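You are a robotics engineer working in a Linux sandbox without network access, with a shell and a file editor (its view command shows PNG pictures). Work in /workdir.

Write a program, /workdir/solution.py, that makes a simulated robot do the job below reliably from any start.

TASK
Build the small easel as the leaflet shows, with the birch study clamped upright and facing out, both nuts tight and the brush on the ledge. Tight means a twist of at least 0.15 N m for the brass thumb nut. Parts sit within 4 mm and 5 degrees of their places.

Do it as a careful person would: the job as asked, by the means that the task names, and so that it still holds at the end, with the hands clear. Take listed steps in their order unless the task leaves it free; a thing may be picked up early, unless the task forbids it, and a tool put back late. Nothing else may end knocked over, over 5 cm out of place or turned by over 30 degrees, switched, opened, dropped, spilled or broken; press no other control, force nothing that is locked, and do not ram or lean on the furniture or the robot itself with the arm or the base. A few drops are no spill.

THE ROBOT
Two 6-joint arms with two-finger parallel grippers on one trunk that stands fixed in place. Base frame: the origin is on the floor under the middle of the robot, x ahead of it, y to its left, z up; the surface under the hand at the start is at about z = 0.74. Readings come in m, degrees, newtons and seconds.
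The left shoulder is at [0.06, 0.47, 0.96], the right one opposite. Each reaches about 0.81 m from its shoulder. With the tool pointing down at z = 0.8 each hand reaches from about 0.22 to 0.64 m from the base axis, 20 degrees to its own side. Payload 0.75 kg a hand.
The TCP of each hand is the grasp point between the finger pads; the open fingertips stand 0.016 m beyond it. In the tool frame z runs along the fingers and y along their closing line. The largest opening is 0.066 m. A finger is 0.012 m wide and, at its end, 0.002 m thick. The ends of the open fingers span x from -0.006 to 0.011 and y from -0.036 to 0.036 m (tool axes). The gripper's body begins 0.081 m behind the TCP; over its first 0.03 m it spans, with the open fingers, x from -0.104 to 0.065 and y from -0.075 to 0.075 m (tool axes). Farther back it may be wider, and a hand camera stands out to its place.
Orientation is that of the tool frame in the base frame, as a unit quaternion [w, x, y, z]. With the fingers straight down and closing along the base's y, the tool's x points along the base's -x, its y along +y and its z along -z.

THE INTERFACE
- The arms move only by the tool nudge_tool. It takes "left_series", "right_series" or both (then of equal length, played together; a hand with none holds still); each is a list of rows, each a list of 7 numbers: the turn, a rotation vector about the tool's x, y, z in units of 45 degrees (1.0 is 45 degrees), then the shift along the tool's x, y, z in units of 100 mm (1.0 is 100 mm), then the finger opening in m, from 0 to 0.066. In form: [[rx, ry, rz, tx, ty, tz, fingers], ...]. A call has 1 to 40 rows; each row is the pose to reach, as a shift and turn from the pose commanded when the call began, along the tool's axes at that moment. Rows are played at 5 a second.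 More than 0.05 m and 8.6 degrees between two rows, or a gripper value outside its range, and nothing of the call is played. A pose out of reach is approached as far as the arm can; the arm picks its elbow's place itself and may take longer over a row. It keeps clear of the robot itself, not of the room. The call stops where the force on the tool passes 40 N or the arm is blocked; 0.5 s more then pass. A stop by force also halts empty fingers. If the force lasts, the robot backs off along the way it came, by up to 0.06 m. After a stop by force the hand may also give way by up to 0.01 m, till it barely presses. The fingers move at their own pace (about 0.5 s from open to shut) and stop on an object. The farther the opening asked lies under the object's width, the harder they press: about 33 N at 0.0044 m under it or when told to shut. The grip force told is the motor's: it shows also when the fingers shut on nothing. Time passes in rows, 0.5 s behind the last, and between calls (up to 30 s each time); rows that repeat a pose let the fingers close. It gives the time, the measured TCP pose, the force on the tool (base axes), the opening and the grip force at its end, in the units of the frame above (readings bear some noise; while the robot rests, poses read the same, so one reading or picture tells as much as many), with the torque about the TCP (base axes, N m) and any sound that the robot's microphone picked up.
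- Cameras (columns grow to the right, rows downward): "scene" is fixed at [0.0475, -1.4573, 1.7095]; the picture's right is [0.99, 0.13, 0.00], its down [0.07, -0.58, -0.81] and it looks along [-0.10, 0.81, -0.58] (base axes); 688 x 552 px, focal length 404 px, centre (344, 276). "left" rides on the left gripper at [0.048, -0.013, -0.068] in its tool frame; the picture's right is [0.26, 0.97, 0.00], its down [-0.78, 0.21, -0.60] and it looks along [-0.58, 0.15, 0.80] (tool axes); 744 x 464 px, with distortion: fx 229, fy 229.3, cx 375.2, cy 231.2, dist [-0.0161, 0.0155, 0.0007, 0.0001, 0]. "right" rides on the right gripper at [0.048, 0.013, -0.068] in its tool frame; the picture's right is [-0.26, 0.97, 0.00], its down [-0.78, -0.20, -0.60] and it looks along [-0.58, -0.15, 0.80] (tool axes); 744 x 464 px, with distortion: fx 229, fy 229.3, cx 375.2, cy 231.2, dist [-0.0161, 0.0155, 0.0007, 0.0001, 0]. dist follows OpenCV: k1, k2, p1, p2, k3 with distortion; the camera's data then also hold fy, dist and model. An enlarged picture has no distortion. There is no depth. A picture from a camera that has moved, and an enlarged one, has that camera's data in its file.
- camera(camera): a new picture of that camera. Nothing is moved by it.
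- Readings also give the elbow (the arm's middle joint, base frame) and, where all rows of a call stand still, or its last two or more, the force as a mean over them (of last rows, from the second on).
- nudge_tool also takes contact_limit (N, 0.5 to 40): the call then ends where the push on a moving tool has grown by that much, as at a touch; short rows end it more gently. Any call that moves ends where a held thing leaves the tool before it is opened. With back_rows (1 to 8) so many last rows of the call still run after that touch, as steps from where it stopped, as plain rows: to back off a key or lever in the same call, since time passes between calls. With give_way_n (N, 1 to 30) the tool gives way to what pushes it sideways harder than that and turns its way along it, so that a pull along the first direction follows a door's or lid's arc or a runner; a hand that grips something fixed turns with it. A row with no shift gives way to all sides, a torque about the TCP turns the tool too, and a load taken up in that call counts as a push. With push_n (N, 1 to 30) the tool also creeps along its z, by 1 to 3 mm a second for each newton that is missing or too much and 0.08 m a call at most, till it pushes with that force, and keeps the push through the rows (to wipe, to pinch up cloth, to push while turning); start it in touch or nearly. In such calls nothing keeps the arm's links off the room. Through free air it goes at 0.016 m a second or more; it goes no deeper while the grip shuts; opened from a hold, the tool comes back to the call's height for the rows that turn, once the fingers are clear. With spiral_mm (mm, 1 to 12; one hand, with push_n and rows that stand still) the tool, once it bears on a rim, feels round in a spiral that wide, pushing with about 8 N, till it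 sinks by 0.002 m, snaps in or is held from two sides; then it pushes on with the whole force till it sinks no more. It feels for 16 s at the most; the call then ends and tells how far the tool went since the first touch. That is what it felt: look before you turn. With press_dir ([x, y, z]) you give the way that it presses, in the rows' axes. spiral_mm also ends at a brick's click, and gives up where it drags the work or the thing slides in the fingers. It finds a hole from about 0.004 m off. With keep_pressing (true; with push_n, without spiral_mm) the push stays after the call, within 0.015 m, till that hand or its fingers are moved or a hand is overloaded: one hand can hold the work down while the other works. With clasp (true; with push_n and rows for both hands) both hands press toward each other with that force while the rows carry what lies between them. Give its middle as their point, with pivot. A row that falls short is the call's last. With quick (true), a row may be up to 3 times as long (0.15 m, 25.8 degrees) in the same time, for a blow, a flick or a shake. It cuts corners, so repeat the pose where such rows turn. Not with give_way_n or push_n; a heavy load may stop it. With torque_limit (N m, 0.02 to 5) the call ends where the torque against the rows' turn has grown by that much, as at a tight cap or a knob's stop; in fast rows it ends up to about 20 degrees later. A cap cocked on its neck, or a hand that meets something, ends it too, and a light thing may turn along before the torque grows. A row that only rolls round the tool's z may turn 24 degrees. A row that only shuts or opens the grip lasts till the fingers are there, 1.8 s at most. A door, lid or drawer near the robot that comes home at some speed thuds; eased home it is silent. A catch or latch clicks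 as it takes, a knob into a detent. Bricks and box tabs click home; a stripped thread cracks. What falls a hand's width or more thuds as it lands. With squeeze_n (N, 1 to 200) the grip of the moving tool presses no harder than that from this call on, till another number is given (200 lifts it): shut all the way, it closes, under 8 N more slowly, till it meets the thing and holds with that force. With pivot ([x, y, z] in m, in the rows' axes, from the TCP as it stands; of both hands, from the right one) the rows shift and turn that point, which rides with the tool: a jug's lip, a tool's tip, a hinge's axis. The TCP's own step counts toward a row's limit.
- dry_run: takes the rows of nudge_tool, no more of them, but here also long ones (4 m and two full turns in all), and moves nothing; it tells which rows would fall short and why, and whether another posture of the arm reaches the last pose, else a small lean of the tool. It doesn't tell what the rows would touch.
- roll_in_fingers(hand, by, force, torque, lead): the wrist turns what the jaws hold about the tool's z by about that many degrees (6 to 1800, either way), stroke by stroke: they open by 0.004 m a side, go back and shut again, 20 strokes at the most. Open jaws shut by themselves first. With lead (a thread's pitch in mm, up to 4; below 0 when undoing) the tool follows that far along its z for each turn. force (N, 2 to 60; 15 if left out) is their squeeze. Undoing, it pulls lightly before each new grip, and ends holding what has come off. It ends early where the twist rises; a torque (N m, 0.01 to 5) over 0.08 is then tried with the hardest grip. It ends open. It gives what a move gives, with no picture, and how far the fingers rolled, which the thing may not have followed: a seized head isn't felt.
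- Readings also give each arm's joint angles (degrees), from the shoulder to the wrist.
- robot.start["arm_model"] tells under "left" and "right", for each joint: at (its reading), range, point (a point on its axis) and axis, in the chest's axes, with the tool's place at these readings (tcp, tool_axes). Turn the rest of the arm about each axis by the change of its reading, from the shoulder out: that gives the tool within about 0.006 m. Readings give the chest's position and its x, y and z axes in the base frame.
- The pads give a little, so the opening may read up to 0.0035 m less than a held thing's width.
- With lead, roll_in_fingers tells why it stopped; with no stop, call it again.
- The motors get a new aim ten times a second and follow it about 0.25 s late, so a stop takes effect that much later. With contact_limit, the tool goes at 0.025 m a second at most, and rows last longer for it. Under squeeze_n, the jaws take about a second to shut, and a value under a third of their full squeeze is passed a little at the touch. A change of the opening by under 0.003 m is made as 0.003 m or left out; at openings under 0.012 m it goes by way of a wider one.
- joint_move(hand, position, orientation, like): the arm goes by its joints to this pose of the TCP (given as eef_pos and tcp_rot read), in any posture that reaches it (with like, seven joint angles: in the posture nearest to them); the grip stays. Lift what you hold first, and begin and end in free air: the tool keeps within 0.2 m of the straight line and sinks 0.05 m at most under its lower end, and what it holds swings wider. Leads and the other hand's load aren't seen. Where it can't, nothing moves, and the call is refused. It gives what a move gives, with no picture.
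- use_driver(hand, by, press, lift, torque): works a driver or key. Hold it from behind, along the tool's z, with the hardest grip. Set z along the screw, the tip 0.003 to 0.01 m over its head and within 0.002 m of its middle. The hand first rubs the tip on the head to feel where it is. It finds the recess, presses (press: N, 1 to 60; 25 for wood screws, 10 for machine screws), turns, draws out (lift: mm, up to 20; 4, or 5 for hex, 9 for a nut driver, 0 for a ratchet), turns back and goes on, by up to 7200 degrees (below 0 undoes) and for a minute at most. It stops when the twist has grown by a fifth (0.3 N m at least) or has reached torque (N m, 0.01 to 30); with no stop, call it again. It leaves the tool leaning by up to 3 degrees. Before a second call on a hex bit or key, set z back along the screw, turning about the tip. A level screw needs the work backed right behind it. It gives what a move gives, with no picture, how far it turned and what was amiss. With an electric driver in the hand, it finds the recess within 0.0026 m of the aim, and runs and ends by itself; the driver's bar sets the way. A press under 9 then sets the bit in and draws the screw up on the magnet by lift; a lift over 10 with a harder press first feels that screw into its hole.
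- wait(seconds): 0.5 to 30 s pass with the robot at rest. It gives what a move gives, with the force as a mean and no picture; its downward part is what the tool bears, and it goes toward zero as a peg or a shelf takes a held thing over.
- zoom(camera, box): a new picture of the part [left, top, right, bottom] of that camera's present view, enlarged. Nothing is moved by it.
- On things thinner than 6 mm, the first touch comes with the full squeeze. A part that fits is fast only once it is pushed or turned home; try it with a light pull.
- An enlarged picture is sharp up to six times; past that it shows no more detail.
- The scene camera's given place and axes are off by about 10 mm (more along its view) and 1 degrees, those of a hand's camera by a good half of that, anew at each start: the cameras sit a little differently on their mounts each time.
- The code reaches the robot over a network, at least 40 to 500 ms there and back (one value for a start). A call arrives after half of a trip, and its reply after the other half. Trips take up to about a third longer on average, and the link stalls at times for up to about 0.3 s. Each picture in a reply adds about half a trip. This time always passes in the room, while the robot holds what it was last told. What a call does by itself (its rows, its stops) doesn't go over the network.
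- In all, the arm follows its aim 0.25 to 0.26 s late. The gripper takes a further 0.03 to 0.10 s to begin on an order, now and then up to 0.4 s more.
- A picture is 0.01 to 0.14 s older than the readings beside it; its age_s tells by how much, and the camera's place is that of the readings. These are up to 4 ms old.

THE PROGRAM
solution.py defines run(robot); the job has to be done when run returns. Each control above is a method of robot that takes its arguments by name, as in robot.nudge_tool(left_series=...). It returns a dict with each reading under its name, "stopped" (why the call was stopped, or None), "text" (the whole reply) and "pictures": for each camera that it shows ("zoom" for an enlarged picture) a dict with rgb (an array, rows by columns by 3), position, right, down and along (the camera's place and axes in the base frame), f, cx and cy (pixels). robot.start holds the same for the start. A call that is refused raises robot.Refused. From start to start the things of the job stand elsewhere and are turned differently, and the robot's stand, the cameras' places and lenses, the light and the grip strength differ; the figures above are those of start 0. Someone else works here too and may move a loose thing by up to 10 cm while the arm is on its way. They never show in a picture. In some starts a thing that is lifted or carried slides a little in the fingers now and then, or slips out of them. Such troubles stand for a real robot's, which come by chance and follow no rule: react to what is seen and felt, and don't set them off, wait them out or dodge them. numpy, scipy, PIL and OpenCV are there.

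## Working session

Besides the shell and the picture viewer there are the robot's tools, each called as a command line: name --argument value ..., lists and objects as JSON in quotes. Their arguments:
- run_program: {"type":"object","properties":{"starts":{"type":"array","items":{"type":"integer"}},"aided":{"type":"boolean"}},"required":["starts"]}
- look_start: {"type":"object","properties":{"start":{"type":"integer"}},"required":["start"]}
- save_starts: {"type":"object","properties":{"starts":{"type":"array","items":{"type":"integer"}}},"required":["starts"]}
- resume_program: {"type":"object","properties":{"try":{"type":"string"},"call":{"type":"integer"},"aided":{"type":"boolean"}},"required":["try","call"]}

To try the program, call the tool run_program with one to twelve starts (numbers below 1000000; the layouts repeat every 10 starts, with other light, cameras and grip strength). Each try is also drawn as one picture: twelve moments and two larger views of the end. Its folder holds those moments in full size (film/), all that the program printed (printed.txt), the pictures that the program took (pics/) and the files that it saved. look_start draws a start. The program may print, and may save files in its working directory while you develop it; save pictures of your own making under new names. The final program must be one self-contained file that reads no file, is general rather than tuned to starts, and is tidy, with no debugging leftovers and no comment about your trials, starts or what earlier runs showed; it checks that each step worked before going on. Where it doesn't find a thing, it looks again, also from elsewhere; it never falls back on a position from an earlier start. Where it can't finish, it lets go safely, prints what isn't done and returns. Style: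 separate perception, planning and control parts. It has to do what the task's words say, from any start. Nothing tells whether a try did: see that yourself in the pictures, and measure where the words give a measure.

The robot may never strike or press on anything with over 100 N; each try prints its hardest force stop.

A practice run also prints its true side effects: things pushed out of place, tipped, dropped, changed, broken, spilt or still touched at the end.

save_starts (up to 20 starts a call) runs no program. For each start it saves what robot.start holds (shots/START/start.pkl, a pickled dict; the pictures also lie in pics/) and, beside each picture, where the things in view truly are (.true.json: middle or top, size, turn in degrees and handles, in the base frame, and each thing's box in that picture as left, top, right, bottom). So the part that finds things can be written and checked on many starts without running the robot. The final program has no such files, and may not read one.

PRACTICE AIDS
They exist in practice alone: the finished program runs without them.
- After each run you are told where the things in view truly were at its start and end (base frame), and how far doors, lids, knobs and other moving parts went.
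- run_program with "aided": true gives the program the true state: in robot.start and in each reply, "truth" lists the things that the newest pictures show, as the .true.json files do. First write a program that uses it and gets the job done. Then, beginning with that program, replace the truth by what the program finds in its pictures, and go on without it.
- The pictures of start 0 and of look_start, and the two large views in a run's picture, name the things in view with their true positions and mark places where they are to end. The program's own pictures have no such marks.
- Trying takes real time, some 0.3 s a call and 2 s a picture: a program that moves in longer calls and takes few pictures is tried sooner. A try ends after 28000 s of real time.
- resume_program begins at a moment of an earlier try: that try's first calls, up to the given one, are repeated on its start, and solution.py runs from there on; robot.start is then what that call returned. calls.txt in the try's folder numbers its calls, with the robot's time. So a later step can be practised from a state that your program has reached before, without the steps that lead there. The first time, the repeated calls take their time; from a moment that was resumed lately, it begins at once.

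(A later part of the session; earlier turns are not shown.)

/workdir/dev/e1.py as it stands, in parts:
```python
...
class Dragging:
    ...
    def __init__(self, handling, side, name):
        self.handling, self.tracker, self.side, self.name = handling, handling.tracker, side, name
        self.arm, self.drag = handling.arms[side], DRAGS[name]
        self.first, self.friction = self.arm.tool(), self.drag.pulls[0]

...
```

```bash
cd /workdir; for s in 41 47; do echo "== $s"; awk '/STEP 11/{f=1} /STEP 12/{f=0} /STEP 14/{f=1} f' runs/031_start$s/log.txt | grep -E "drag|TROUBLE|STEP" | cut -c1-150 | sed 's/\* drag base//; s/friction/fr/' | head -95; done
```

```text
== 41
 486   775 STEP 11
 486   775 PLAN drag base 22 [right,pinch[-72. 107.  13.] z[ 0.5  0.  -0.9] y[0. 1. 0.],22] [ 415.6 -273.4  750.9]
 499   803    [452.4 -76.3 751.2] yaw 2.1 wrist 0.9 fr 5.5 study [-36.6   0.5  59.8] [0.1 1.8 0.1]
 502   806    [ 435.  -107.6  751.3] yaw 4.3 wrist 1.0 fr 6.3 study [-35.7   1.9  59.3] [ 0.1  1.5 -0.2]
 505   809    [ 434.1 -132.4  751.2] yaw 1.8 wrist -1.7 fr 6.8 study [-35.4   3.   59.1] [ 0.1  1.4 -0.1]
 508   812    [ 431.9 -156.5  751.1] yaw 0.9 wrist -1.8 fr 7.6 study [-35.    3.6  58.9] [-0.   1.3 -0. ]
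 511   815    [ 432.2 -193.   751.2] yaw 1.1 wrist -1.2 fr 8.0 study [-34.9   4.   58.8] [-0.1  1.4 -0.2]
 514   818    [ 432.3 -216.6  751.3] yaw 1.1 wrist -1.2 fr 8.7 study [-34.8   4.6  58.7] [-0.1  1.5 -0.3]
 517   820    [ 433.  -243.1  751.3] yaw 0.5 wrist -1.3 fr 8.7 study [-34.6   5.   58.7] [-0.1  1.4 -0.2]
 520   823    [ 419.2 -270.   751.4] yaw 2.5 wrist -0.4 fr 8.8 study [-34.7   6.   58.7] [ 0.   1.6 -0.1]
 525   829    [ 419.3 -270.3  751.4] yaw 2.5 wrist -0.2 fr 8.8 study [-35.    6.3  59. ] [0.  1.4 0.1]
 901  1723 STEP 14
 901  1723 PLAN drag base 21 [right,pinch[-72. 107.  13.] z[ 0.5  0.  -0.9] y[0. 1. 0.],21] [456.1 -69.7 750.9]
 913  1747    [ 429.8 -246.   751.3] yaw -3.0 wrist -3.5 fr 6.4 study [-35.1   5.9  59.4] [-0.   1.6  0. ]
 916  1750    [ 431.9 -221.6  751.2] yaw -1.8 wrist -2.0 fr 8.1 study [-35.2   5.7  59.5] [-0.   1.7 -0. ]
 919  1752    [ 431.1 -182.2  751.2] yaw -0.2 wrist -0.5 fr 7.4 study [-35.3   5.8  59.4] [0.1 1.8 0.1]
 922  1755    [ 433.2 -149.4  751.1] yaw -0.5 wrist -0.8 fr 7.5 study [-35.4   5.8  59.4] [0.2 1.7 0.1]
 925  1758    [ 431.7 -129.7  750.9] yaw 0.0 wrist -0.5 fr 7.4 study [-35.5   5.7  59.4] [0.1 1.7 0. ]
 928  1761    [ 436.8 -109.8  751.1] yaw -1.7 wrist -1.4 fr 7.7 study [-35.5   5.5  59.3] [ 0.1  1.6 -0. ]
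 931  1764    [448.9 -90.  751.4] yaw -6.9 wrist -2.1 fr 10.0 study [-35.1   6.2  58.9] [ 0.2  1.1 -0.1]
 934  1767    [448.3 -89.3 751.3] yaw -6.8 wrist 1.2 fr 10.0 study [-35.    6.5  58.8] [0.1 1.2 0.1]
 934  1767 TROUBLE the base does not slide
 938  1772 PLAN drag base 2 [right,pinch[ -72. -107.   13.] z[ 0.6  0.  -0.8] y[0. 1. 0.],2] [456.  -69.8 750.9]
 949  1790    [463.5 -78.2 750.9] yaw -2.5 wrist 5.3 fr 4.5 study [-35.5   6.4  59.3] [0.2 1.4 0.2]
 952  1792    [463.6 -77.9 750.8] yaw -2.4 wrist 6.3 fr 6.1 study [-35.7   6.3  59.3] [0.3 1.4 0.3]
 955  1794    [463.9 -77.7 750.5] yaw -2.4 wrist 7.4 fr 7.5 study [-35.6   6.4  59.5] [0.3 1.3 0.3]
 958  1797    [463.  -76.  750.6] yaw -2.4 wrist 8.9 fr 8.5 study [-35.7   6.3  59.5] [0.2 1.3 0.3]
 961  1799    [463.  -75.8 750.4] yaw -2.4 wrist 10.2 fr 9.3 study [-35.8   6.3  59.6] [0.2 1.2 0.3]
 966  1805    [463.1 -76.9 750.6] yaw -1.6 wrist 9.4 fr 9.3 study [-35.7   6.2  59.5] [0.2 1.2 0.3]
 966  1805 PLAN drag base 1 [right,pinch[ -72. -107.   13.] z[ 0.8  0.  -0.6] y[0. 1. 0.],1] [455.9 -69.8 750.9]
 977  1822    [462.5 -76.6 750.7] yaw -1.8 wrist 0.6 fr 6.3 study [-35.6   6.   59.5] [0.1 1.1 0.2]
 980  1824    [461.  -74.8 750.9] yaw -1.4 wrist 1.4 fr 7.3 study [-35.6   5.8  59.6] [0.  1.1 0.1]
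 983  1826    [461.8 -75.8 750.9] yaw -2.0 wrist 1.7 fr 8.2 study [-35.6   5.9  59.6] [0.1 1.  0.1]
 986  1828    [461.3 -74.9 750.5] yaw -2.1 wrist 2.6 fr 8.7 study [-35.8   5.8  59.6] [0.1 1.  0.1]
 989  1831    [461.1 -74.5 750.7] yaw -2.1 wrist 3.3 fr 9.2 study [-35.9   5.7  59.5] [-0.  1. -0.]
 994  1836    [461.2 -74.4 750.4] yaw -2.1 wrist 3.3 fr 9.2 study [-35.6   6.2  59.7] [-0.   1.   0.1]
 994  1836 PLAN drag base 1 [right,pinch[ -72. -107.   13.] z[ 0.8  0.  -0.6] y[0. 1. 0.],1] [455.9 -69.8 750.9]
1004  1848    [461.2 -74.8 750.5] yaw -2.0 wrist 1.4 fr 5.5 study [-35.8   6.   59.6] [ 0.   1.1 -0. ]
1007  1850    [461.  -74.7 750.9] yaw -1.8 wrist 2.4 fr 6.1 study [-35.6   5.8  59.4] [ 0.1  1.3 -0.2]
1010  1852    [461.2 -74.4 751.3] yaw -1.8 wrist 3.3 fr 6.7 study [-35.5   5.6  59.2] [ 0.1  1.4 -0.4]
1013  1855    [461.1 -74.4 751.3] yaw -1.8 wrist 3.7 fr 7.3 study [-35.7   5.5  59. ] [ 0.1  1.6 -0.3]
1016  1857    [460.7 -73.7 750.9] yaw -2.0 wrist 4.5 fr 7.6 study [-35.8   5.5  59. ] [ 0.2  1.3 -0. ]
1021  1862    [460.6 -73.6 750.9] yaw -2.2 wrist 4.1 fr 7.6 study [-35.7   6.   59.2] [-0.   1.2  0. ]
1021  1862 PLAN drag base 1 [right,pinch[ -72. -107.   13.] z[ 0.8  0.  -0.6] y[0. 1. 0.],1] [456.  -69.8 750.8]
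1032  1878    [455.8 -69.5 750.8] yaw -0.1 wrist 1.9 fr 4.4 study [-35.2   6.1  59.4] [0.  1.1 0.1]
1037  1883    [461.  -73.2 750.8] yaw -1.8 wrist 1.9 fr 4.4 study [-34.4   6.1  59.3] [0.  0.9 0.6]
1037  1883 PLAN drag base 1 [right,pinch[ -72. -107.   13.] z[ 0.8  0.  -0.6] y[0. 1. 0.],1] [456.  -69.7 750.9]
1048  1895    [461.7 -73.1 750.9] yaw -1.5 wrist 1.4 fr 5.5 study [-34.6   6.   59.3] [-0.   1.   0.4]
1051  1898    [460.7 -73.2 750.9] yaw -1.7 wrist 2.3 fr 5.8 study [-34.7   5.9  59.4] [-0.   1.1  0.3]
1054  1900    [460.1 -72.9 751. ] yaw -1.7 wrist 3.3 fr 6.0 study [-34.7   6.   59.4] [-0.1  1.1  0.2]
1057  1902    [460.4 -72.7 751. ] yaw -1.7 wrist 4.3 fr 6.2 study [-34.7   5.8  59.5] [-0.   1.2  0.2]
1060  1904    [460.3 -72.9 751. ] yaw -1.7 wrist 5.0 fr 6.4 study [-34.7   5.8  59.5] [-0.   1.3  0.2]
1065  1909    [460.5 -73.2 750.9] yaw -1.6 wrist 4.4 fr 6.4 study [-34.9   6.1  59.5] [-0.1  1.2  0.2]
1065  1909 PLAN drag base 1 [right,pinch[ -72. -107.   13.] z[ 0.8  0.  -0.6] y[0. 1. 0.],1] [456.  -69.6 750.9]
1076  1922    [460.2 -73.3 750.9] yaw -1.4 wrist 1.3 fr 5.3 study [-35.1   5.9  59.5] [-0.1  1.3  0.2]
1079  1924    [460.1 -73.1 750.8] yaw -1.6 wrist 2.2 fr 5.7 study [-35.3   5.8  59.6] [-0.1  1.3  0.1]
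1082  1927    [459.9 -72.8 750.4] yaw -1.5 wrist 3.2 fr 5.9 study [-35.3   5.8  59.6] [-0.1  1.4  0.1]
1085  1929    [460.  -72.7 750.5] yaw -1.6 wrist 4.1 fr 6.1 study [-35.3   5.8  59.6] [-0.   1.3  0.2]
1088  1931    [460.3 -72.9 750.8] yaw -1.6 wrist 4.9 fr 6.3 study [-35.5   5.7  59.7] [0.  1.3 0.3]
1093  1936    [460.5 -73.2 750.8] yaw -1.6 wrist 4.5 fr 6.3 study [-35.5   6.2  59.6] [-0.1  1.5  0. ]
1093  1936 PLAN drag base 1 [right,pinch[ -72. -107.   13.] z[ 0.8  0.  -0.6] y[0. 1. 0.],1] [456.  -69.6 750.9]
1105  1956    [455.  -70.3 750.7] yaw -1.5 wrist 1.0 fr 5.3 study [-35.    5.7  59.5] [0.  1.2 0.2]
1110  1961    [460.1 -72.5 750.7] yaw -1.7 wrist 1.3 fr 5.3 study [-35.2   5.8  59.6] [0.  1.3 0.2]
1110  1961 TROUBLE the easel is not back in its place
1111  1961 PLAN drag base 1 [right,pinch[ -72. -107.   13.] z[ 0.8  0.  -0.6] y[0. 1. 0.],1] [456.  -69.6 750.9]
1122  1974    [460.7 -72.6 751. ] yaw -1.6 wrist 1.4 fr 5.0 study [-34.9   5.7  59.5] [-0.   1.2  0.1]
1125  1976    [460.3 -72.5 750.9] yaw -1.6 wrist 2.5 fr 5.3 study [-34.7   5.7  59.4] [-0.1  1.2  0.1]
1128  1978    [460.3 -72.4 750.9] yaw -1.6 wrist 3.4 fr 5.5 study [-34.6   5.7  59.3] [-0.1  1.2  0. ]
1131  1981    [460.  -72.5 751. ] yaw -1.5 wrist 4.4 fr 5.7 study [-34.5   5.7  59.3] [-0.1  1.3 -0. ]
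1134  1983    [460.  -72.5 751. ] yaw -1.5 wrist 5.1 fr 5.9 study [-34.4   5.7  59.2] [-0.1  1.3 -0.1]
1139  1988    [460.6 -72.7 750.8] yaw -1.4 wrist 4.7 fr 5.9 study [-35.1   6.1  59.5] [-0.1  1.5  0. ]
1139  1988 PLAN drag base 1 [right,pinch[ -72. -107.   13.] z[ 0.8  0.  -0.6] y[0. 1. 0.],1] [456.1 -69.6 750.9]
1150  2003    [458.6 -71.5 751.3] yaw -1.4 wrist 1.5 fr 5.2 study [-34.5   6.4  59. ] [0.1 1.2 0.2]
1153  2005    [462.  -74.9 751.4] yaw -1.0 wrist 2.4 fr 3.7 study [-34.1   6.4  58.8] [0.2 1.3 0.4]
1156  2007    [462.2 -74.5 751.3] yaw -0.9 wrist 2.7 fr 5.3 study [-34.    6.1  58.9] [0.3 1.4 0.4]
1159  2009    [461.8 -74.4 751.6] yaw -1.1 wrist 3.1 fr 6.7 study [-33.8   5.9  58.7] [0.4 1.5 0.5]
1162  2011    [461.5 -74.1 751.6] yaw -1.1 wrist 3.2 fr 7.9 study [-33.7   5.7  58.7] [0.5 1.6 0.5]
1167  2016    [461.3 -74.4 751.5] yaw -1.1 wrist 3.1 fr 7.9 study [-34.1   6.   58.8] [0.3 1.6 0.6]
1167  2016 PLAN drag base 1 [right,pinch[ -72. -107.   13.] z[ 0.8  0.  -0.6] y[0. 1. 0.],1] [456.1 -69.6 750.9]
1178  2032    [460.6 -72.9 751.3] yaw -1.2 wrist 0.6 fr 5.7 study [-34.4   5.4  59.1] [0.  1.7 0.5]
1181  2034    [460.  -72.6 751.4] yaw -1.3 wrist 1.2 fr 6.0 study [-34.6   5.4  59.2] [-0.   1.8  0.6]
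1184  2036    [460.2 -72.7 751.5] yaw -1.1 wrist 1.9 fr 6.3 study [-35.    5.5  59.5] [-0.   1.9  0.6]
1187  2038    [460.2 -72.4 751.5] yaw -1.2 wrist 2.7 fr 6.6 study [-35.1   5.4  59.6] [0.  1.9 0.5]
1190  2040    [460.  -72.3 751.5] yaw -1.2 wrist 3.2 fr 6.9 study [-35.2   5.5  59.6] [0.  1.9 0.5]
1195  2045    [460.6 -72.4 751.1] yaw -1.0 wrist 2.9 fr 6.9 study [-35.5   5.9  59.7] [-0.1  1.8  0. ]
1195  2045 PLAN drag base 1 [right,pinch[ -72. -107.   13.] z[ 0.8  0.  -0.6] y[0. 1. 0.],1] [456.1 -69.6 750.9]
1206  2064    [460.6 -72.9 750.6] yaw -1.2 wrist 0.9 fr 5.5 study [-34.9   5.8  59.6] [-0.1  1.1  0.3]
1209  2066    [460.2 -72.7 750.5] yaw -1.4 wrist 1.5 fr 5.8 study [-34.8   5.7  59.8] [-0.   1.   0.3]
1212  2068    [460.5 -72.8 750.6] yaw -1.3 wrist 2.1 fr 6.2 study [-34.8   5.7  60. ] [-0.   1.   0.3]
1215  2070    [461.3 -72.6 750.6] yaw -1.2 wrist 2.8 fr 6.6 study [-34.8   5.7  60.1] [-0.1  1.   0.3]
1218  2073    [458.7 -72.5 750.8] yaw -1.1 wrist 3.2 fr 7.1 study [-34.8   5.7  60.1] [-0.2  1.   0.2]
1223  2078    [458.6 -72.6 750.6] yaw -1.1 wrist 2.9 fr 7.1 study [-34.9   6.   59.8] [-0.1  1.1  0.2]
== 47
 468   766 STEP 11
 468   766 PLAN drag base 26 [left,pinch[-72. 107.  13.] z[ 0.6  0.  -0.8] y[0. 1. 0.],20] [ 410.5 -266.6  750.7]
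 479   785    [482.  -25.5 750.7] yaw -2.6 wrist 0.4 fr 6.2 study [-33.5 -19.8  58.4] [-0.7  1.9  0.5]
 482   788    [478.8 -57.9 751. ] yaw -0.8 wrist 0.9 fr 7.6 study [-34.6 -24.9  59.1] [-0.2  1.6  0.1]
 485   792    [456.9 -95.  750.8] yaw -1.4 wrist -0.6 fr 8.4 study [-34.7 -25.7  59.4] [-0.   1.3 -0.1]
 488   796    [ 438.2 -127.9  750.6] yaw -2.2 wrist -1.8 fr 8.4 study [-35.2 -25.7  59.6] [ 0.1  1.4 -0.1]
 491   799    [ 434.3 -165.9  750.6] yaw -3.0 wrist -2.5 fr 8.1 study [-35.4 -25.5  59.6] [-0.1  1.4 -0.1]
 494   802    [ 435.6 -182.   750.7] yaw -3.0 wrist -2.2 fr 8.5 study [-35.4 -16.7  59.6] [-0.2  1.6 -0.1]
 497   805    [ 435.2 -199.7  750.8] yaw -2.5 wrist -1.8 fr 8.9 study [-39.1  -8.7  60.7] [-0.5  2.  -1.6]
 502   811    [ 435.3 -199.6  750.6] yaw -2.4 wrist -2.1 fr 8.9 study [-38.8  -7.6  60.6] [-0.6  2.1 -1.5]
 502   811 PLAN drag base 7 [right,pinch[  24. -107.   13.] z[-0.5  0.  -0.9] y[0. 1. 0.],7] [ 410.6 -266.5  750.7]
 514   836    [ 430.9 -209.5  750.6] yaw -3.6 wrist -0.8 fr 6.1 study [-34.9  -0.1  58.8] [ 0.1  1.4 -0.1]
 517   839    [ 430.  -234.   750.4] yaw -3.8 wrist -0.7 fr 7.3 study [-35.3   1.   59.1] [ 0.1  1.3 -0.1]
 520   843    [ 412.5 -266.5  750.4] yaw -4.8 wrist -1.3 fr 7.0 study [-35.3   0.9  59.1] [ 0.2  1.2 -0. ]
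 525   848    [ 412.5 -266.4  750.4] yaw -4.8 wrist -1.5 fr 7.0 study [-35.2   0.8  59. ] [0.2 1.2 0. ]
 836  1639 STEP 14
 836  1639 PLAN drag base 26 [right,pinch[-72. 107.  13.] z[ 0.5  0.  -0.9] y[0. 1. 0.],22] [479.7 -12.2 750.9]
 848  1660    [ 412.1 -266.6  750.9] yaw -5.0 wrist 0.4 fr 6.8 study [-35.4   0.3  59.3] [0.1 1.4 0.1]
 851  1663    [ 425.9 -231.1  750.9] yaw -6.1 wrist 0.7 fr 7.7 study [-35.2   0.1  59.4] [0.  1.4 0.1]
 854  1666    [ 430.7 -196.7  750.8] yaw -4.6 wrist 2.6 fr 7.5 study [-35.3   0.   59.5] [-0.   1.6  0.1]
 857  1669    [ 432.8 -180.3  750.9] yaw -4.5 wrist 2.7 fr 7.8 study [-35.3   0.1  59.6] [-0.   1.6  0.1]
 860  1672    [ 432.7 -153.3  751. ] yaw -3.9 wrist 3.4 fr 7.4 study [-35.4   0.   59.7] [-0.1  1.7  0.1]
 863  1675    [ 436.3 -119.3  751.1] yaw -4.3 wrist 3.1 fr 7.6 study [-35.3  -0.   59.7] [-0.1  1.6  0.1]
 866  1679    [444.5 -84.8 751.1] yaw -4.6 wrist 3.0 fr 8.0 study [-35.3  -0.1  59.6] [-0.   1.6  0.1]
 869  1682    [451.7 -61.2 751.2] yaw -4.8 wrist 3.3 fr 8.1 study [-35.2  -0.2  59.5] [-0.   1.5  0.1]
 874  1687    [452.  -61.2 751.1] yaw -4.8 wrist 3.0 fr 8.1 study [-35.4  -0.2  59.7] [0.  1.6 0. ]
 874  1687 PLAN drag base 4 [left,pinch[-72. 107.  13.] z[ 0.8  0.  -0.6] y[0. 1. 0.],4] [479.6 -12.3 750.9]
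 886  1715    [451.7 -54.2 751.1] yaw -5.3 wrist 0.2 fr 6.5 study [-35.3  -0.2  59.5] [ 0.1  1.5 -0.1]
 889  1718    [467.7 -22.8 750.8] yaw -6.7 wrist 0.7 fr 8.4 study [-35.    0.3  59.4] [ 0.2  1.3 -0.3]
 892  1721    [465.1 -20.9 750.7] yaw -5.5 wrist 2.1 fr 10.0 study [-34.9   0.7  59.3] [ 0.2  1.2 -0.3]
 895  1724    [470.8 -18.5 750.8] yaw -5.8 wrist 3.0 fr 10.0 study [-34.8   1.3  59. ] [ 0.3  1.1 -0.4]
 898  1726    [474.5 -18.5 750.6] yaw -7.1 wrist 4.3 fr 10.0 study [-34.7   1.7  59. ] [ 0.3  1.  -0.4]
 898  1726 TROUBLE the base does not slide
 902  1732 PLAN drag base 1 [left,pinch[-72. 107.  13.] z[ 0.8  0.  -0.6] y[0. 1. 0.],1] [480.2 -12.4 750.9]
 913  1749    [475.2 -17.6 750.5] yaw -6.4 wrist 2.6 fr 5.0 study [-35.4   0.7  59.2] [-0.1  1.5 -0.3]
 916  1752    [474.6 -17.  750.4] yaw -5.7 wrist 4.7 fr 5.5 study [-35.6   0.6  59.2] [-0.2  1.6 -0.2]
 919  1754    [474.8 -17.  750.4] yaw -5.8 wrist 5.7 fr 6.0 study [-35.7   0.6  59.1] [-0.2  1.6 -0.2]
 922  1757    [474.7 -16.9 750.2] yaw -5.7 wrist 7.0 fr 6.5 study [-35.7   0.7  59. ] [-0.2  1.6 -0.2]
 925  1759    [474.7 -16.9 750.1] yaw -5.7 wrist 8.1 fr 7.0 study [-35.7   0.7  58.9] [-0.3  1.6 -0.2]
 930  1764    [474.6 -17.  750.4] yaw -5.8 wrist 8.2 fr 7.0 study [-35.6   0.3  59.4] [-0.2  1.6 -0.2]
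 930  1764 PLAN drag base 1 [left,pinch[-72. 107.  13.] z[ 0.8  0.  -0.6] y[0. 1. 0.],1] [480.2 -12.5 750.9]
 941  1779    [474.9 -16.8 750.1] yaw -5.6 wrist 1.4 fr 5.6 study [-35.8   0.4  59.4] [-0.2  1.5 -0.3]
 944  1781    [475.  -16.8 750. ] yaw -5.6 wrist 2.4 fr 6.1 study [-36.    0.4  59.6] [-0.3  1.5 -0.3]
 947  1783    [475.1 -16.7 749.9] yaw -5.6 wrist 3.6 fr 6.5 study [-36.    0.4  59.7] [-0.3  1.4 -0.4]
 950  1786    [475.4 -16.7 750. ] yaw -5.5 wrist 4.9 fr 7.0 study [-36.1   0.4  59.7] [-0.3  1.4 -0.4]
 953  1788    [475.2 -16.7 750. ] yaw -5.5 wrist 5.9 fr 7.5 study [-36.1   0.5  59.6] [-0.3  1.3 -0.4]
 958  1794    [475. -17. 750.] yaw -5.6 wrist 5.7 fr 7.5 study [-36.2   0.2  59.7] [-0.2  1.3 -0.3]
 958  1794 PLAN drag base 1 [left,pinch[-72. 107.  13.] z[ 0.8  0.  -0.6] y[0. 1. 0.],1] [480.2 -12.5 750.9]
 969  1808    [475.1 -16.8 749.9] yaw -5.6 wrist 1.2 fr 5.5 study [-36.    0.2  59.7] [-0.3  1.4 -0.5]
 972  1810    [475.2 -16.8 749.7] yaw -5.6 wrist 2.1 fr 6.0 study [-36.1   0.3  59.8] [-0.2  1.3 -0.4]
 975  1812    [475.2 -16.8 749.7] yaw -5.6 wrist 3.2 fr 6.5 study [-36.1   0.3  59.7] [-0.3  1.3 -0.5]
 978  1815    [475.3 -16.7 749.8] yaw -5.6 wrist 4.3 fr 7.0 study [-36.1   0.3  59.7] [-0.3  1.3 -0.5]
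 981  1817    [475.4 -16.5 749.7] yaw -5.6 wrist 5.5 fr 7.5 study [-36.2   0.3  59.7] [-0.3  1.3 -0.4]
 986  1822    [475.1 -16.8 750. ] yaw -5.6 wrist 5.4 fr 7.5 study [-36.1   0.1  59.8] [-0.3  1.4 -0.4]
 986  1822 PLAN drag base 1 [left,pinch[-72. 107.  13.] z[ 0.8  0.  -0.6] y[0. 1. 0.],1] [480.2 -12.5 750.9]
 997  1841    [475.6 -16.5 749.8] yaw -5.7 wrist 1.4 fr 5.4 study [-36.1   0.2  59.6] [-0.3  1.5 -0.4]
1000  1843    [475.7 -16.4 749.7] yaw -5.7 wrist 2.9 fr 5.8 study [-36.2   0.3  59.6] [-0.4  1.5 -0.5]
1003  1845    [475.6 -16.2 749.7] yaw -5.5 wrist 4.2 fr 6.3 study [-36.3   0.3  59.4] [-0.4  1.4 -0.5]
1006  1848    [475.5 -16.2 749.6] yaw -5.4 wrist 5.5 fr 6.6 study [-36.3   0.4  59.3] [-0.4  1.4 -0.5]
1009  1850    [475.4 -16.4 749.8] yaw -5.4 wrist 6.4 fr 7.0 study [-36.3   0.5  59.1] [-0.4  1.3 -0.6]
1014  1855    [475.2 -16.6 750. ] yaw -5.5 wrist 6.2 fr 7.0 study [-36.1   0.2  59.5] [-0.3  1.4 -0.5]
1014  1855 PLAN drag base 1 [left,pinch[-72. 107.  13.] z[ 0.8  0.  -0.6] y[0. 1. 0.],1] [480.2 -12.5 750.8]
1025  1870    [475.3 -16.4 750.1] yaw -5.6 wrist 1.2 fr 5.4 study [-35.1   0.7  59.6] [ 0.1  0.9 -0.3]
1028  1872    [475.4 -16.5 750.2] yaw -5.6 wrist 2.2 fr 5.8 study [-35.    0.8  59.6] [ 0.1  0.8 -0.2]
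1031  1874    [475.7 -16.7 750.1] yaw -5.6 wrist 3.1 fr 6.2 study [-35.    0.9  59.5] [ 0.1  0.8 -0.2]
1034  1876    [475.7 -16.6 750.1] yaw -5.6 wrist 4.4 fr 6.7 study [-34.9   1.   59.5] [ 0.1  0.8 -0.2]
1037  1879    [475.6 -16.5 750. ] yaw -5.6 wrist 5.4 fr 7.1 study [-34.9   1.   59.5] [ 0.1  0.8 -0.2]
1042  1884    [475.5 -16.6 750.2] yaw -5.6 wrist 5.2 fr 7.1 study [-34.8   0.6  59.5] [ 0.1  0.9 -0.1]
1042  1884 PLAN drag base 1 [left,pinch[-72. 107.  13.] z[ 0.8  0.  -0.6] y[0. 1. 0.],1] [480.2 -12.6 750.8]
1053  1900    [475.5 -16.8 750.2] yaw -5.6 wrist 1.3 fr 5.5 study [-35.3   0.6  59.5] [-0.   1.3 -0.1]
1056  1902    [475.7 -16.8 750.3] yaw -5.6 wrist 2.8 fr 5.9 study [-35.5   0.6  59.6] [-0.1  1.3 -0.1]
1059  1904    [475.7 -16.8 750.3] yaw -5.6 wrist 3.8 fr 6.4 study [-35.5   0.6  59.6] [-0.2  1.3 -0.1]
1062  1907    [475.7 -16.7 750.4] yaw -5.5 wrist 4.9 fr 7.0 study [-35.5   0.7  59.7] [-0.2  1.3 -0.1]
1065  1909    [475.7 -17.  750.5] yaw -5.5 wrist 6.2 fr 7.5 study [-35.5   0.6  59.7] [-0.2  1.3 -0.1]
1070  1914    [475.6 -17.  750.5] yaw -5.6 wrist 5.8 fr 7.5 study [-35.6   0.3  59.7] [-0.1  1.2 -0.1]
1070  1914 TROUBLE the easel is not back in its place
1071  1914 PLAN drag base 1 [left,pinch[-72. 107.  13.] z[ 0.8  0.  -0.6] y[0. 1. 0.],1] [480.2 -12.6 750.9]
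1082  1929    [475.2 -16.9 750. ] yaw -5.6 wrist 1.0 fr 5.6 study [-35.    0.5  59.3] [-0.1  0.8 -0.1]
1085  1931    [475.7 -17.1 750. ] yaw -5.5 wrist 2.1 fr 6.1 study [-34.9   0.6  59.2] [-0.1  0.8 -0.1]
1088  1934    [475.8 -16.9 749.9] yaw -5.5 wrist 3.3 fr 6.7 study [-34.9   0.6  59.1] [-0.1  0.8 -0.1]
1091  1936    [475.6 -17.  750. ] yaw -5.5 wrist 3.9 fr 7.3 study [-34.9   0.7  59. ] [-0.   0.7 -0.1]
1094  1938    [475.8 -16.9 750.2] yaw -5.5 wrist 4.7 fr 7.9 study [-34.8   0.8  59. ] [ 0.   0.8 -0.1]
1099  1943    [475.8 -16.9 750.5] yaw -5.5 wrist 5.0 fr 7.9 study [-34.8   0.5  59.1] [-0.   0.8 -0.1]
1099  1943 PLAN drag base 1 [left,pinch[-72. 107.  13.] z[ 0.8  0.  -0.6] y[0. 1. 0.],1] [480.2 -12.6 750.9]
1110  1959    [476.2 -17.2 750.2] yaw -5.4 wrist 1.0 fr 5.5 study [-35.1   0.6  59.2] [ 0.   0.9 -0.2]
1113  1961    [476.1 -17.  750.1] yaw -5.4 wrist 2.2 fr 6.2 study [-35.3   0.6  59.4] [-0.   1.  -0.3]
1116  1963    [476.  -17.  750.1] yaw -5.3 wrist 2.9 fr 6.9 study [-35.3   0.6  59.3] [-0.1  1.  -0.3]
1119  1965    [476.1 -17.1 750.1] yaw -5.3 wrist 3.6 fr 7.6 study [-35.2   0.7  59.4] [-0.1  0.9 -0.4]
1122  1968    [476.2 -17.  749.9] yaw -5.2 wrist 3.9 fr 8.3 study [-35.2   0.6  59.5] [-0.2  0.9 -0.4]
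1127  1973    [476.  -17.2 750.2] yaw -5.3 wrist 4.2 fr 8.3 study [-35.4   0.2  59.7] [-0.2  1.  -0.4]
1127  1973 PLAN drag base 1 [left,pinch[-72. 107.  13.] z[ 0.8  0.  -0.6] y[0. 1. 0.],1] [480.2 -12.6 750.8]
1138  1988    [476.  -17.5 750.2] yaw -5.3 wrist 0.6 fr 5.6 study [-35.5   0.3  59.4] [-0.2  1.2 -0.1]
1141  1990    [476.3 -17.4 750.2] yaw -5.4 wrist 1.4 fr 6.4 study [-35.6   0.4  59.4] [-0.2  1.2 -0.1]
1144  1992    [475.8 -16.5 750.3] yaw -5.1 wrist 2.6 fr 7.1 study [-35.6   0.4  59.4] [-0.2  1.2 -0. ]
1147  1994    [476.1 -16.7 750.2] yaw -5.1 wrist 3.0 fr 7.6 study [-35.6   0.4  59.2] [-0.2  1.2 -0.1]
```

```bash
cd /workdir; ls runs/031_start42/film | tr '\n' ' '; for s in 42 45 49; do echo "== $s"; awk '/STEP 11/{f=1} /STEP 12/{f=0} /STEP 14/{f=1} /STEP 16/{f=0} f' runs/031_start$s/log.txt | grep -E "drag|TROUBLE|STEP" | cut -c1-150 | sed 's/\* drag base//; s/friction/fr/; s/\[[^]]*\]$//' | awk '/PLAN|STEP|TROU/{print;next} NR%2' | head -34; done
```

```text
00_0s.png 01_55s.png 02_139s.png 03_242s.png 04_471s.png 05_741s.png 06_1017s.png 07_1261s.png 08_1733s.png 09_2133s.png 10_2765s.png 11_2923s.png == 42
1420  1920 STEP 11
1420  1920 PLAN drag base 32 [right,pinch[ -72. -107.   13.] z[ 0.6  0.  -0.8] y[0. 1. 0.],23] 
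1431  1942    [517.5 -34.1 750.9] yaw -0.0 wrist 0.8 fr 5.7 study [-35.9  -0.5  59.3] 
1437  1947    [499.  -95.2 750.9] yaw -0.4 wrist 0.2 fr 7.8 study [-35.8  -0.4  59.3] 
1443  1953    [ 486.2 -161.9  750.9] yaw -0.3 wrist 0.1 fr 8.2 study [-35.8  -0.3  59.2] 
1449  1958    [ 484.3 -202.2  751. ] yaw -0.2 wrist 0.2 fr 9.6 study [-35.3  -0.8  58.8] 
1457  1966    [ 483.9 -227.5  751.2] yaw -0.6 wrist -0.4 fr 10.0 study [-34.8  -0.8  58.7] 
1457  1966 PLAN drag base 9 [right,pinch[-72. 107.  13.] z[ 0.5  0.  -0.9] y[0. 1. 0.],9] 
1469  1995    [ 475.6 -256.6  751.1] yaw 1.6 wrist 1.2 fr 6.3 study [-34.9   0.1  59.1] 
1475  2001    [ 428.4 -284.3  751.2] yaw 1.2 wrist -0.4 fr 6.1 study [-35.4   0.9  59.4] 
1804  2787 STEP 14
1804  2787 PLAN drag base 30 [right,pinch[-72. 107.  13.] z[ 0.5  0.  -0.9] y[0. 1. 0.],26] 
1815  2808    [ 443.1 -286.9  751.1] yaw -2.1 wrist -1.9 fr 6.8 study [-34.9   0.6  59.4] 
1821  2813    [ 484.1 -239.6  751. ] yaw -2.5 wrist 0.3 fr 7.5 study [-36.7   0.7  59.5] 
1827  2818    [ 486.4 -181.5  751.3] yaw -1.0 wrist 0.9 fr 7.5 study [-35.2   0.3  59.1] 
1833  2823    [ 487.6 -138.8  751.4] yaw -1.0 wrist 0.3 fr 7.3 study [-34.4  -0.   59.1] 
1839  2830    [493.4 -75.3 751.5] yaw -1.8 wrist -0.5 fr 8.4 study [-34.1  -0.6  58.8] 
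1844  2834 PLAN drag base 4 [right,pinch[ -72. -107.   13.] z[ 0.6  0.  -0.8] y[0. 1. 0.],4] 
1858  2853    [520.3 -27.9 751.1] yaw -1.5 wrist 0.8 fr 6.2 study [-35.1  -0.2  59.3] 
1864  2857    [520.6 -27.8 750.9] yaw -1.6 wrist 1.5 fr 6.7 study [-35.4  -0.2  59.3] 
1870  2861    [520.5 -27.6 750.8] yaw -1.6 wrist 1.8 fr 7.1 study [-35.6  -0.2  59.3] 
1875  2866 STEP 15
== 45
 520   848 STEP 11
 520   848 PLAN drag base 16 [right,pinch[  36. -107.   13.] z[-0.3  0.  -0.9] y[0. 1. 0.],16] 
 535   880    [ 450.7 -135.6  750.8] yaw -2.0 wrist -0.5 fr 5.5 study [-36.4  -1.8  60. ] 
 541   886    [ 431.6 -189.7  750.7] yaw -1.2 wrist 0.8 fr 5.6 study [-35.7  -1.5  60. ] 
 547   892    [ 429.8 -237.9  750.4] yaw -0.8 wrist 0.8 fr 6.5 study [-35.3  -1.4  60.2] 
 555   900    [ 418.7 -276.8  750.5] yaw -1.6 wrist -0.0 fr 5.8 study [-35.3  -1.6  60.2] 
 860  1682 STEP 14
 860  1682 PLAN drag base 16 [right,pinch[-72. 107.  13.] z[ 0.5  0.  -0.9] y[0. 1. 0.],16] 
 875  1707    [ 427.4 -240.9  751. ] yaw -3.2 wrist 0.4 fr 8.2 study [-35.7  -2.3  60. ] 
 881  1712    [ 428.9 -184.8  751.1] yaw -1.3 wrist 2.4 fr 7.4 study [-35.7  -2.4  59.8] 
 887  1718    [ 452.6 -128.9  751.2] yaw -2.6 wrist 2.1 fr 7.7 study [-35.6  -2.5  59.7] 
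 893  1723    [ 452.2 -127.8  751.4] yaw -2.0 wrist 3.6 fr 7.6 study [-35.5  -2.5  59.5] 
 899  1727    [ 452.7 -127.9  751.3] yaw -1.8 wrist 4.0 fr 7.5 study [-35.5  -2.6  59.5] 
 904  1732 STEP 15
 906  1742 PLAN drag study 1 [right,pinch[  0.  -83.5  63. ] z[ 0.  1. -0.] y[-1. -0. -0.],1] 
 920  1774   * drag study [-35.6  -1.6  60.1] yaw 0.2 wrist -0.0 fr 1.8 study [-35.6  -1.6  60.1] 
 926  1777   * drag study [-36.   -0.4  59.9] yaw -0.0 wrist -0.3 fr 2.5 study [-36.   -0.4  59.9] 
 932  1781   * drag study [-36.5  -0.1  60. ] yaw -0.1 wrist -0.3 fr 2.5 study [-36.5  -0.1  60. ] 
== 49
 437   641 STEP 11
 437   641 PLAN drag base 20 [right,pinch[-72. 107.  13.] z[ 0.5  0.  -0.9] y[0. 1. 0.],20] 
 448   664    [449.9 -86.1 751.4] yaw 2.9 wrist 1.7 fr 5.7 study [-36.    0.9  59.5] 
 454   669    [ 435.2 -162.6  751.6] yaw 1.1 wrist -1.1 fr 6.8 study [-35.9   2.5  59.1] 
 460   673    [ 434.8 -206.9  751.4] yaw 0.6 wrist -1.1 fr 7.3 study [-35.8   4.5  59. ] 
 466   677    [ 414.2 -252.8  751.2] yaw 2.1 wrist -1.1 fr 7.5 study [-36.    6.4  58.9] 
 741  1352 STEP 14
 741  1352 PLAN drag base 20 [right,pinch[-72. 107.  13.] z[ 0.5  0.  -0.9] y[0. 1. 0.],20] 
 753  1370    [ 426.1 -243.8  751.5] yaw -2.6 wrist -3.3 fr 6.3 study [-36.2   6.3  59.6] 
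 759  1375    [ 431.4 -192.4  751.3] yaw -2.0 wrist -0.9 fr 8.2 study [-36.1   6.1  59.8] 
 765  1379    [ 433.2 -142.2  751.2] yaw -1.2 wrist 0.0 fr 7.8 study [-36.2   6.2  59.9] 
 771  1384    [455.8 -72.7 750.8] yaw -3.1 wrist 0.4 fr 7.8 study [-36.2   6.2  59.7] 
 777  1387    [454.8 -73.6 750.3] yaw -1.8 wrist 2.4 fr 6.9 study [-36.3   6.3  60. ] 
 783  1390    [457.2 -72.3 750.5] yaw -2.3 wrist 2.7 fr 8.1 study [-36.3   6.5  60. ] 
 788  1394 PLAN drag base 1 [left,pinch[-72. 107.  13.] z[ 0.8  0.  -0.6] y[0. 1. 0.],1] 
 804  1421    [455.9 -72.9 750.9] yaw -1.5 wrist 2.4 fr 4.5 study [-36.3   6.4  59.5] 
 810  1424    [456.5 -73.  750.7] yaw -1.5 wrist 3.0 fr 5.5 study [-36.3   6.4  59.1] 
 818  1429    [455.9 -73.2 750.7] yaw -1.4 wrist 3.7 fr 6.0 study [-36.3   6.4  59.2] 
 818  1429 PLAN drag base 1 [left,pinch[-72. 107.  13.] z[ 0.8  0.  -0.6] y[0. 1. 0.],1] 
 829  1440    [456.2 -72.6 750.8] yaw -1.6 wrist 0.1 fr 5.6 study [-36.1   6.6  59.2] 
 835  1442    [456.4 -72.5 750.8] yaw -1.6 wrist 1.3 fr 6.3 study [-36.2   6.8  59. ] 
 841  1445    [456.6 -72.4 750.8] yaw -1.6 wrist 1.9 fr 7.0 study [-36.3   6.7  59. ] 
 846  1449 PLAN drag base 1 [left,pinch[-72. 107.  13.] z[ 0.8  0.  -0.6] y[0. 1. 0.],1] 
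 860  1462    [456.6 -72.7 750.7] yaw -1.7 wrist 1.3 fr 5.7 study [-36.3   6.7  59. ] 
 866  1465    [456.6 -72.7 750.8] yaw -1.6 wrist 2.1 fr 6.4 study [-36.3   6.7  58.7] 
 874  1470    [456.3 -72.6 750.7] yaw -1.6 wrist 2.2 fr 6.8 study [-36.    6.8  59.3] 
 874  1470 PLAN drag base 1 [left,pinch[-72. 107.  13.] z[ 0.8  0.  -0.6] y[0. 1. 0.],1] 
 885  1485    [456.8 -72.7 750.6] yaw -1.6 wrist 0.5 fr 5.3 study [-35.9   6.8  59.4] 
 891  1488    [456.8 -72.6 750.4] yaw -1.5 wrist 1.3 fr 6.0 study [-35.8   6.9  59.8] 
 897  1490    [457.  -72.6 750.3] yaw -1.5 wrist 2.1 fr 6.7 study [-35.8   6.9  60.1] 
 902  1495 PLAN drag base 1 [left,pinch[-72. 107.  13.] z[ 0.8  0.  -0.6] y[0. 1. 0.],1] 
 916  1507    [457.1 -72.4 750.6] yaw -1.6 wrist 1.0 fr 5.5 study [-36.    6.9  59.9] 
 922  1510    [457.2 -72.5 750.6] yaw -1.6 wrist 1.7 fr 6.0 study [-36.    6.9  60. ] 
 930  1516    [457.  -72.5 750.5] yaw -1.6 wrist 2.4 fr 6.2 study [-36.   7.  60.] 
```

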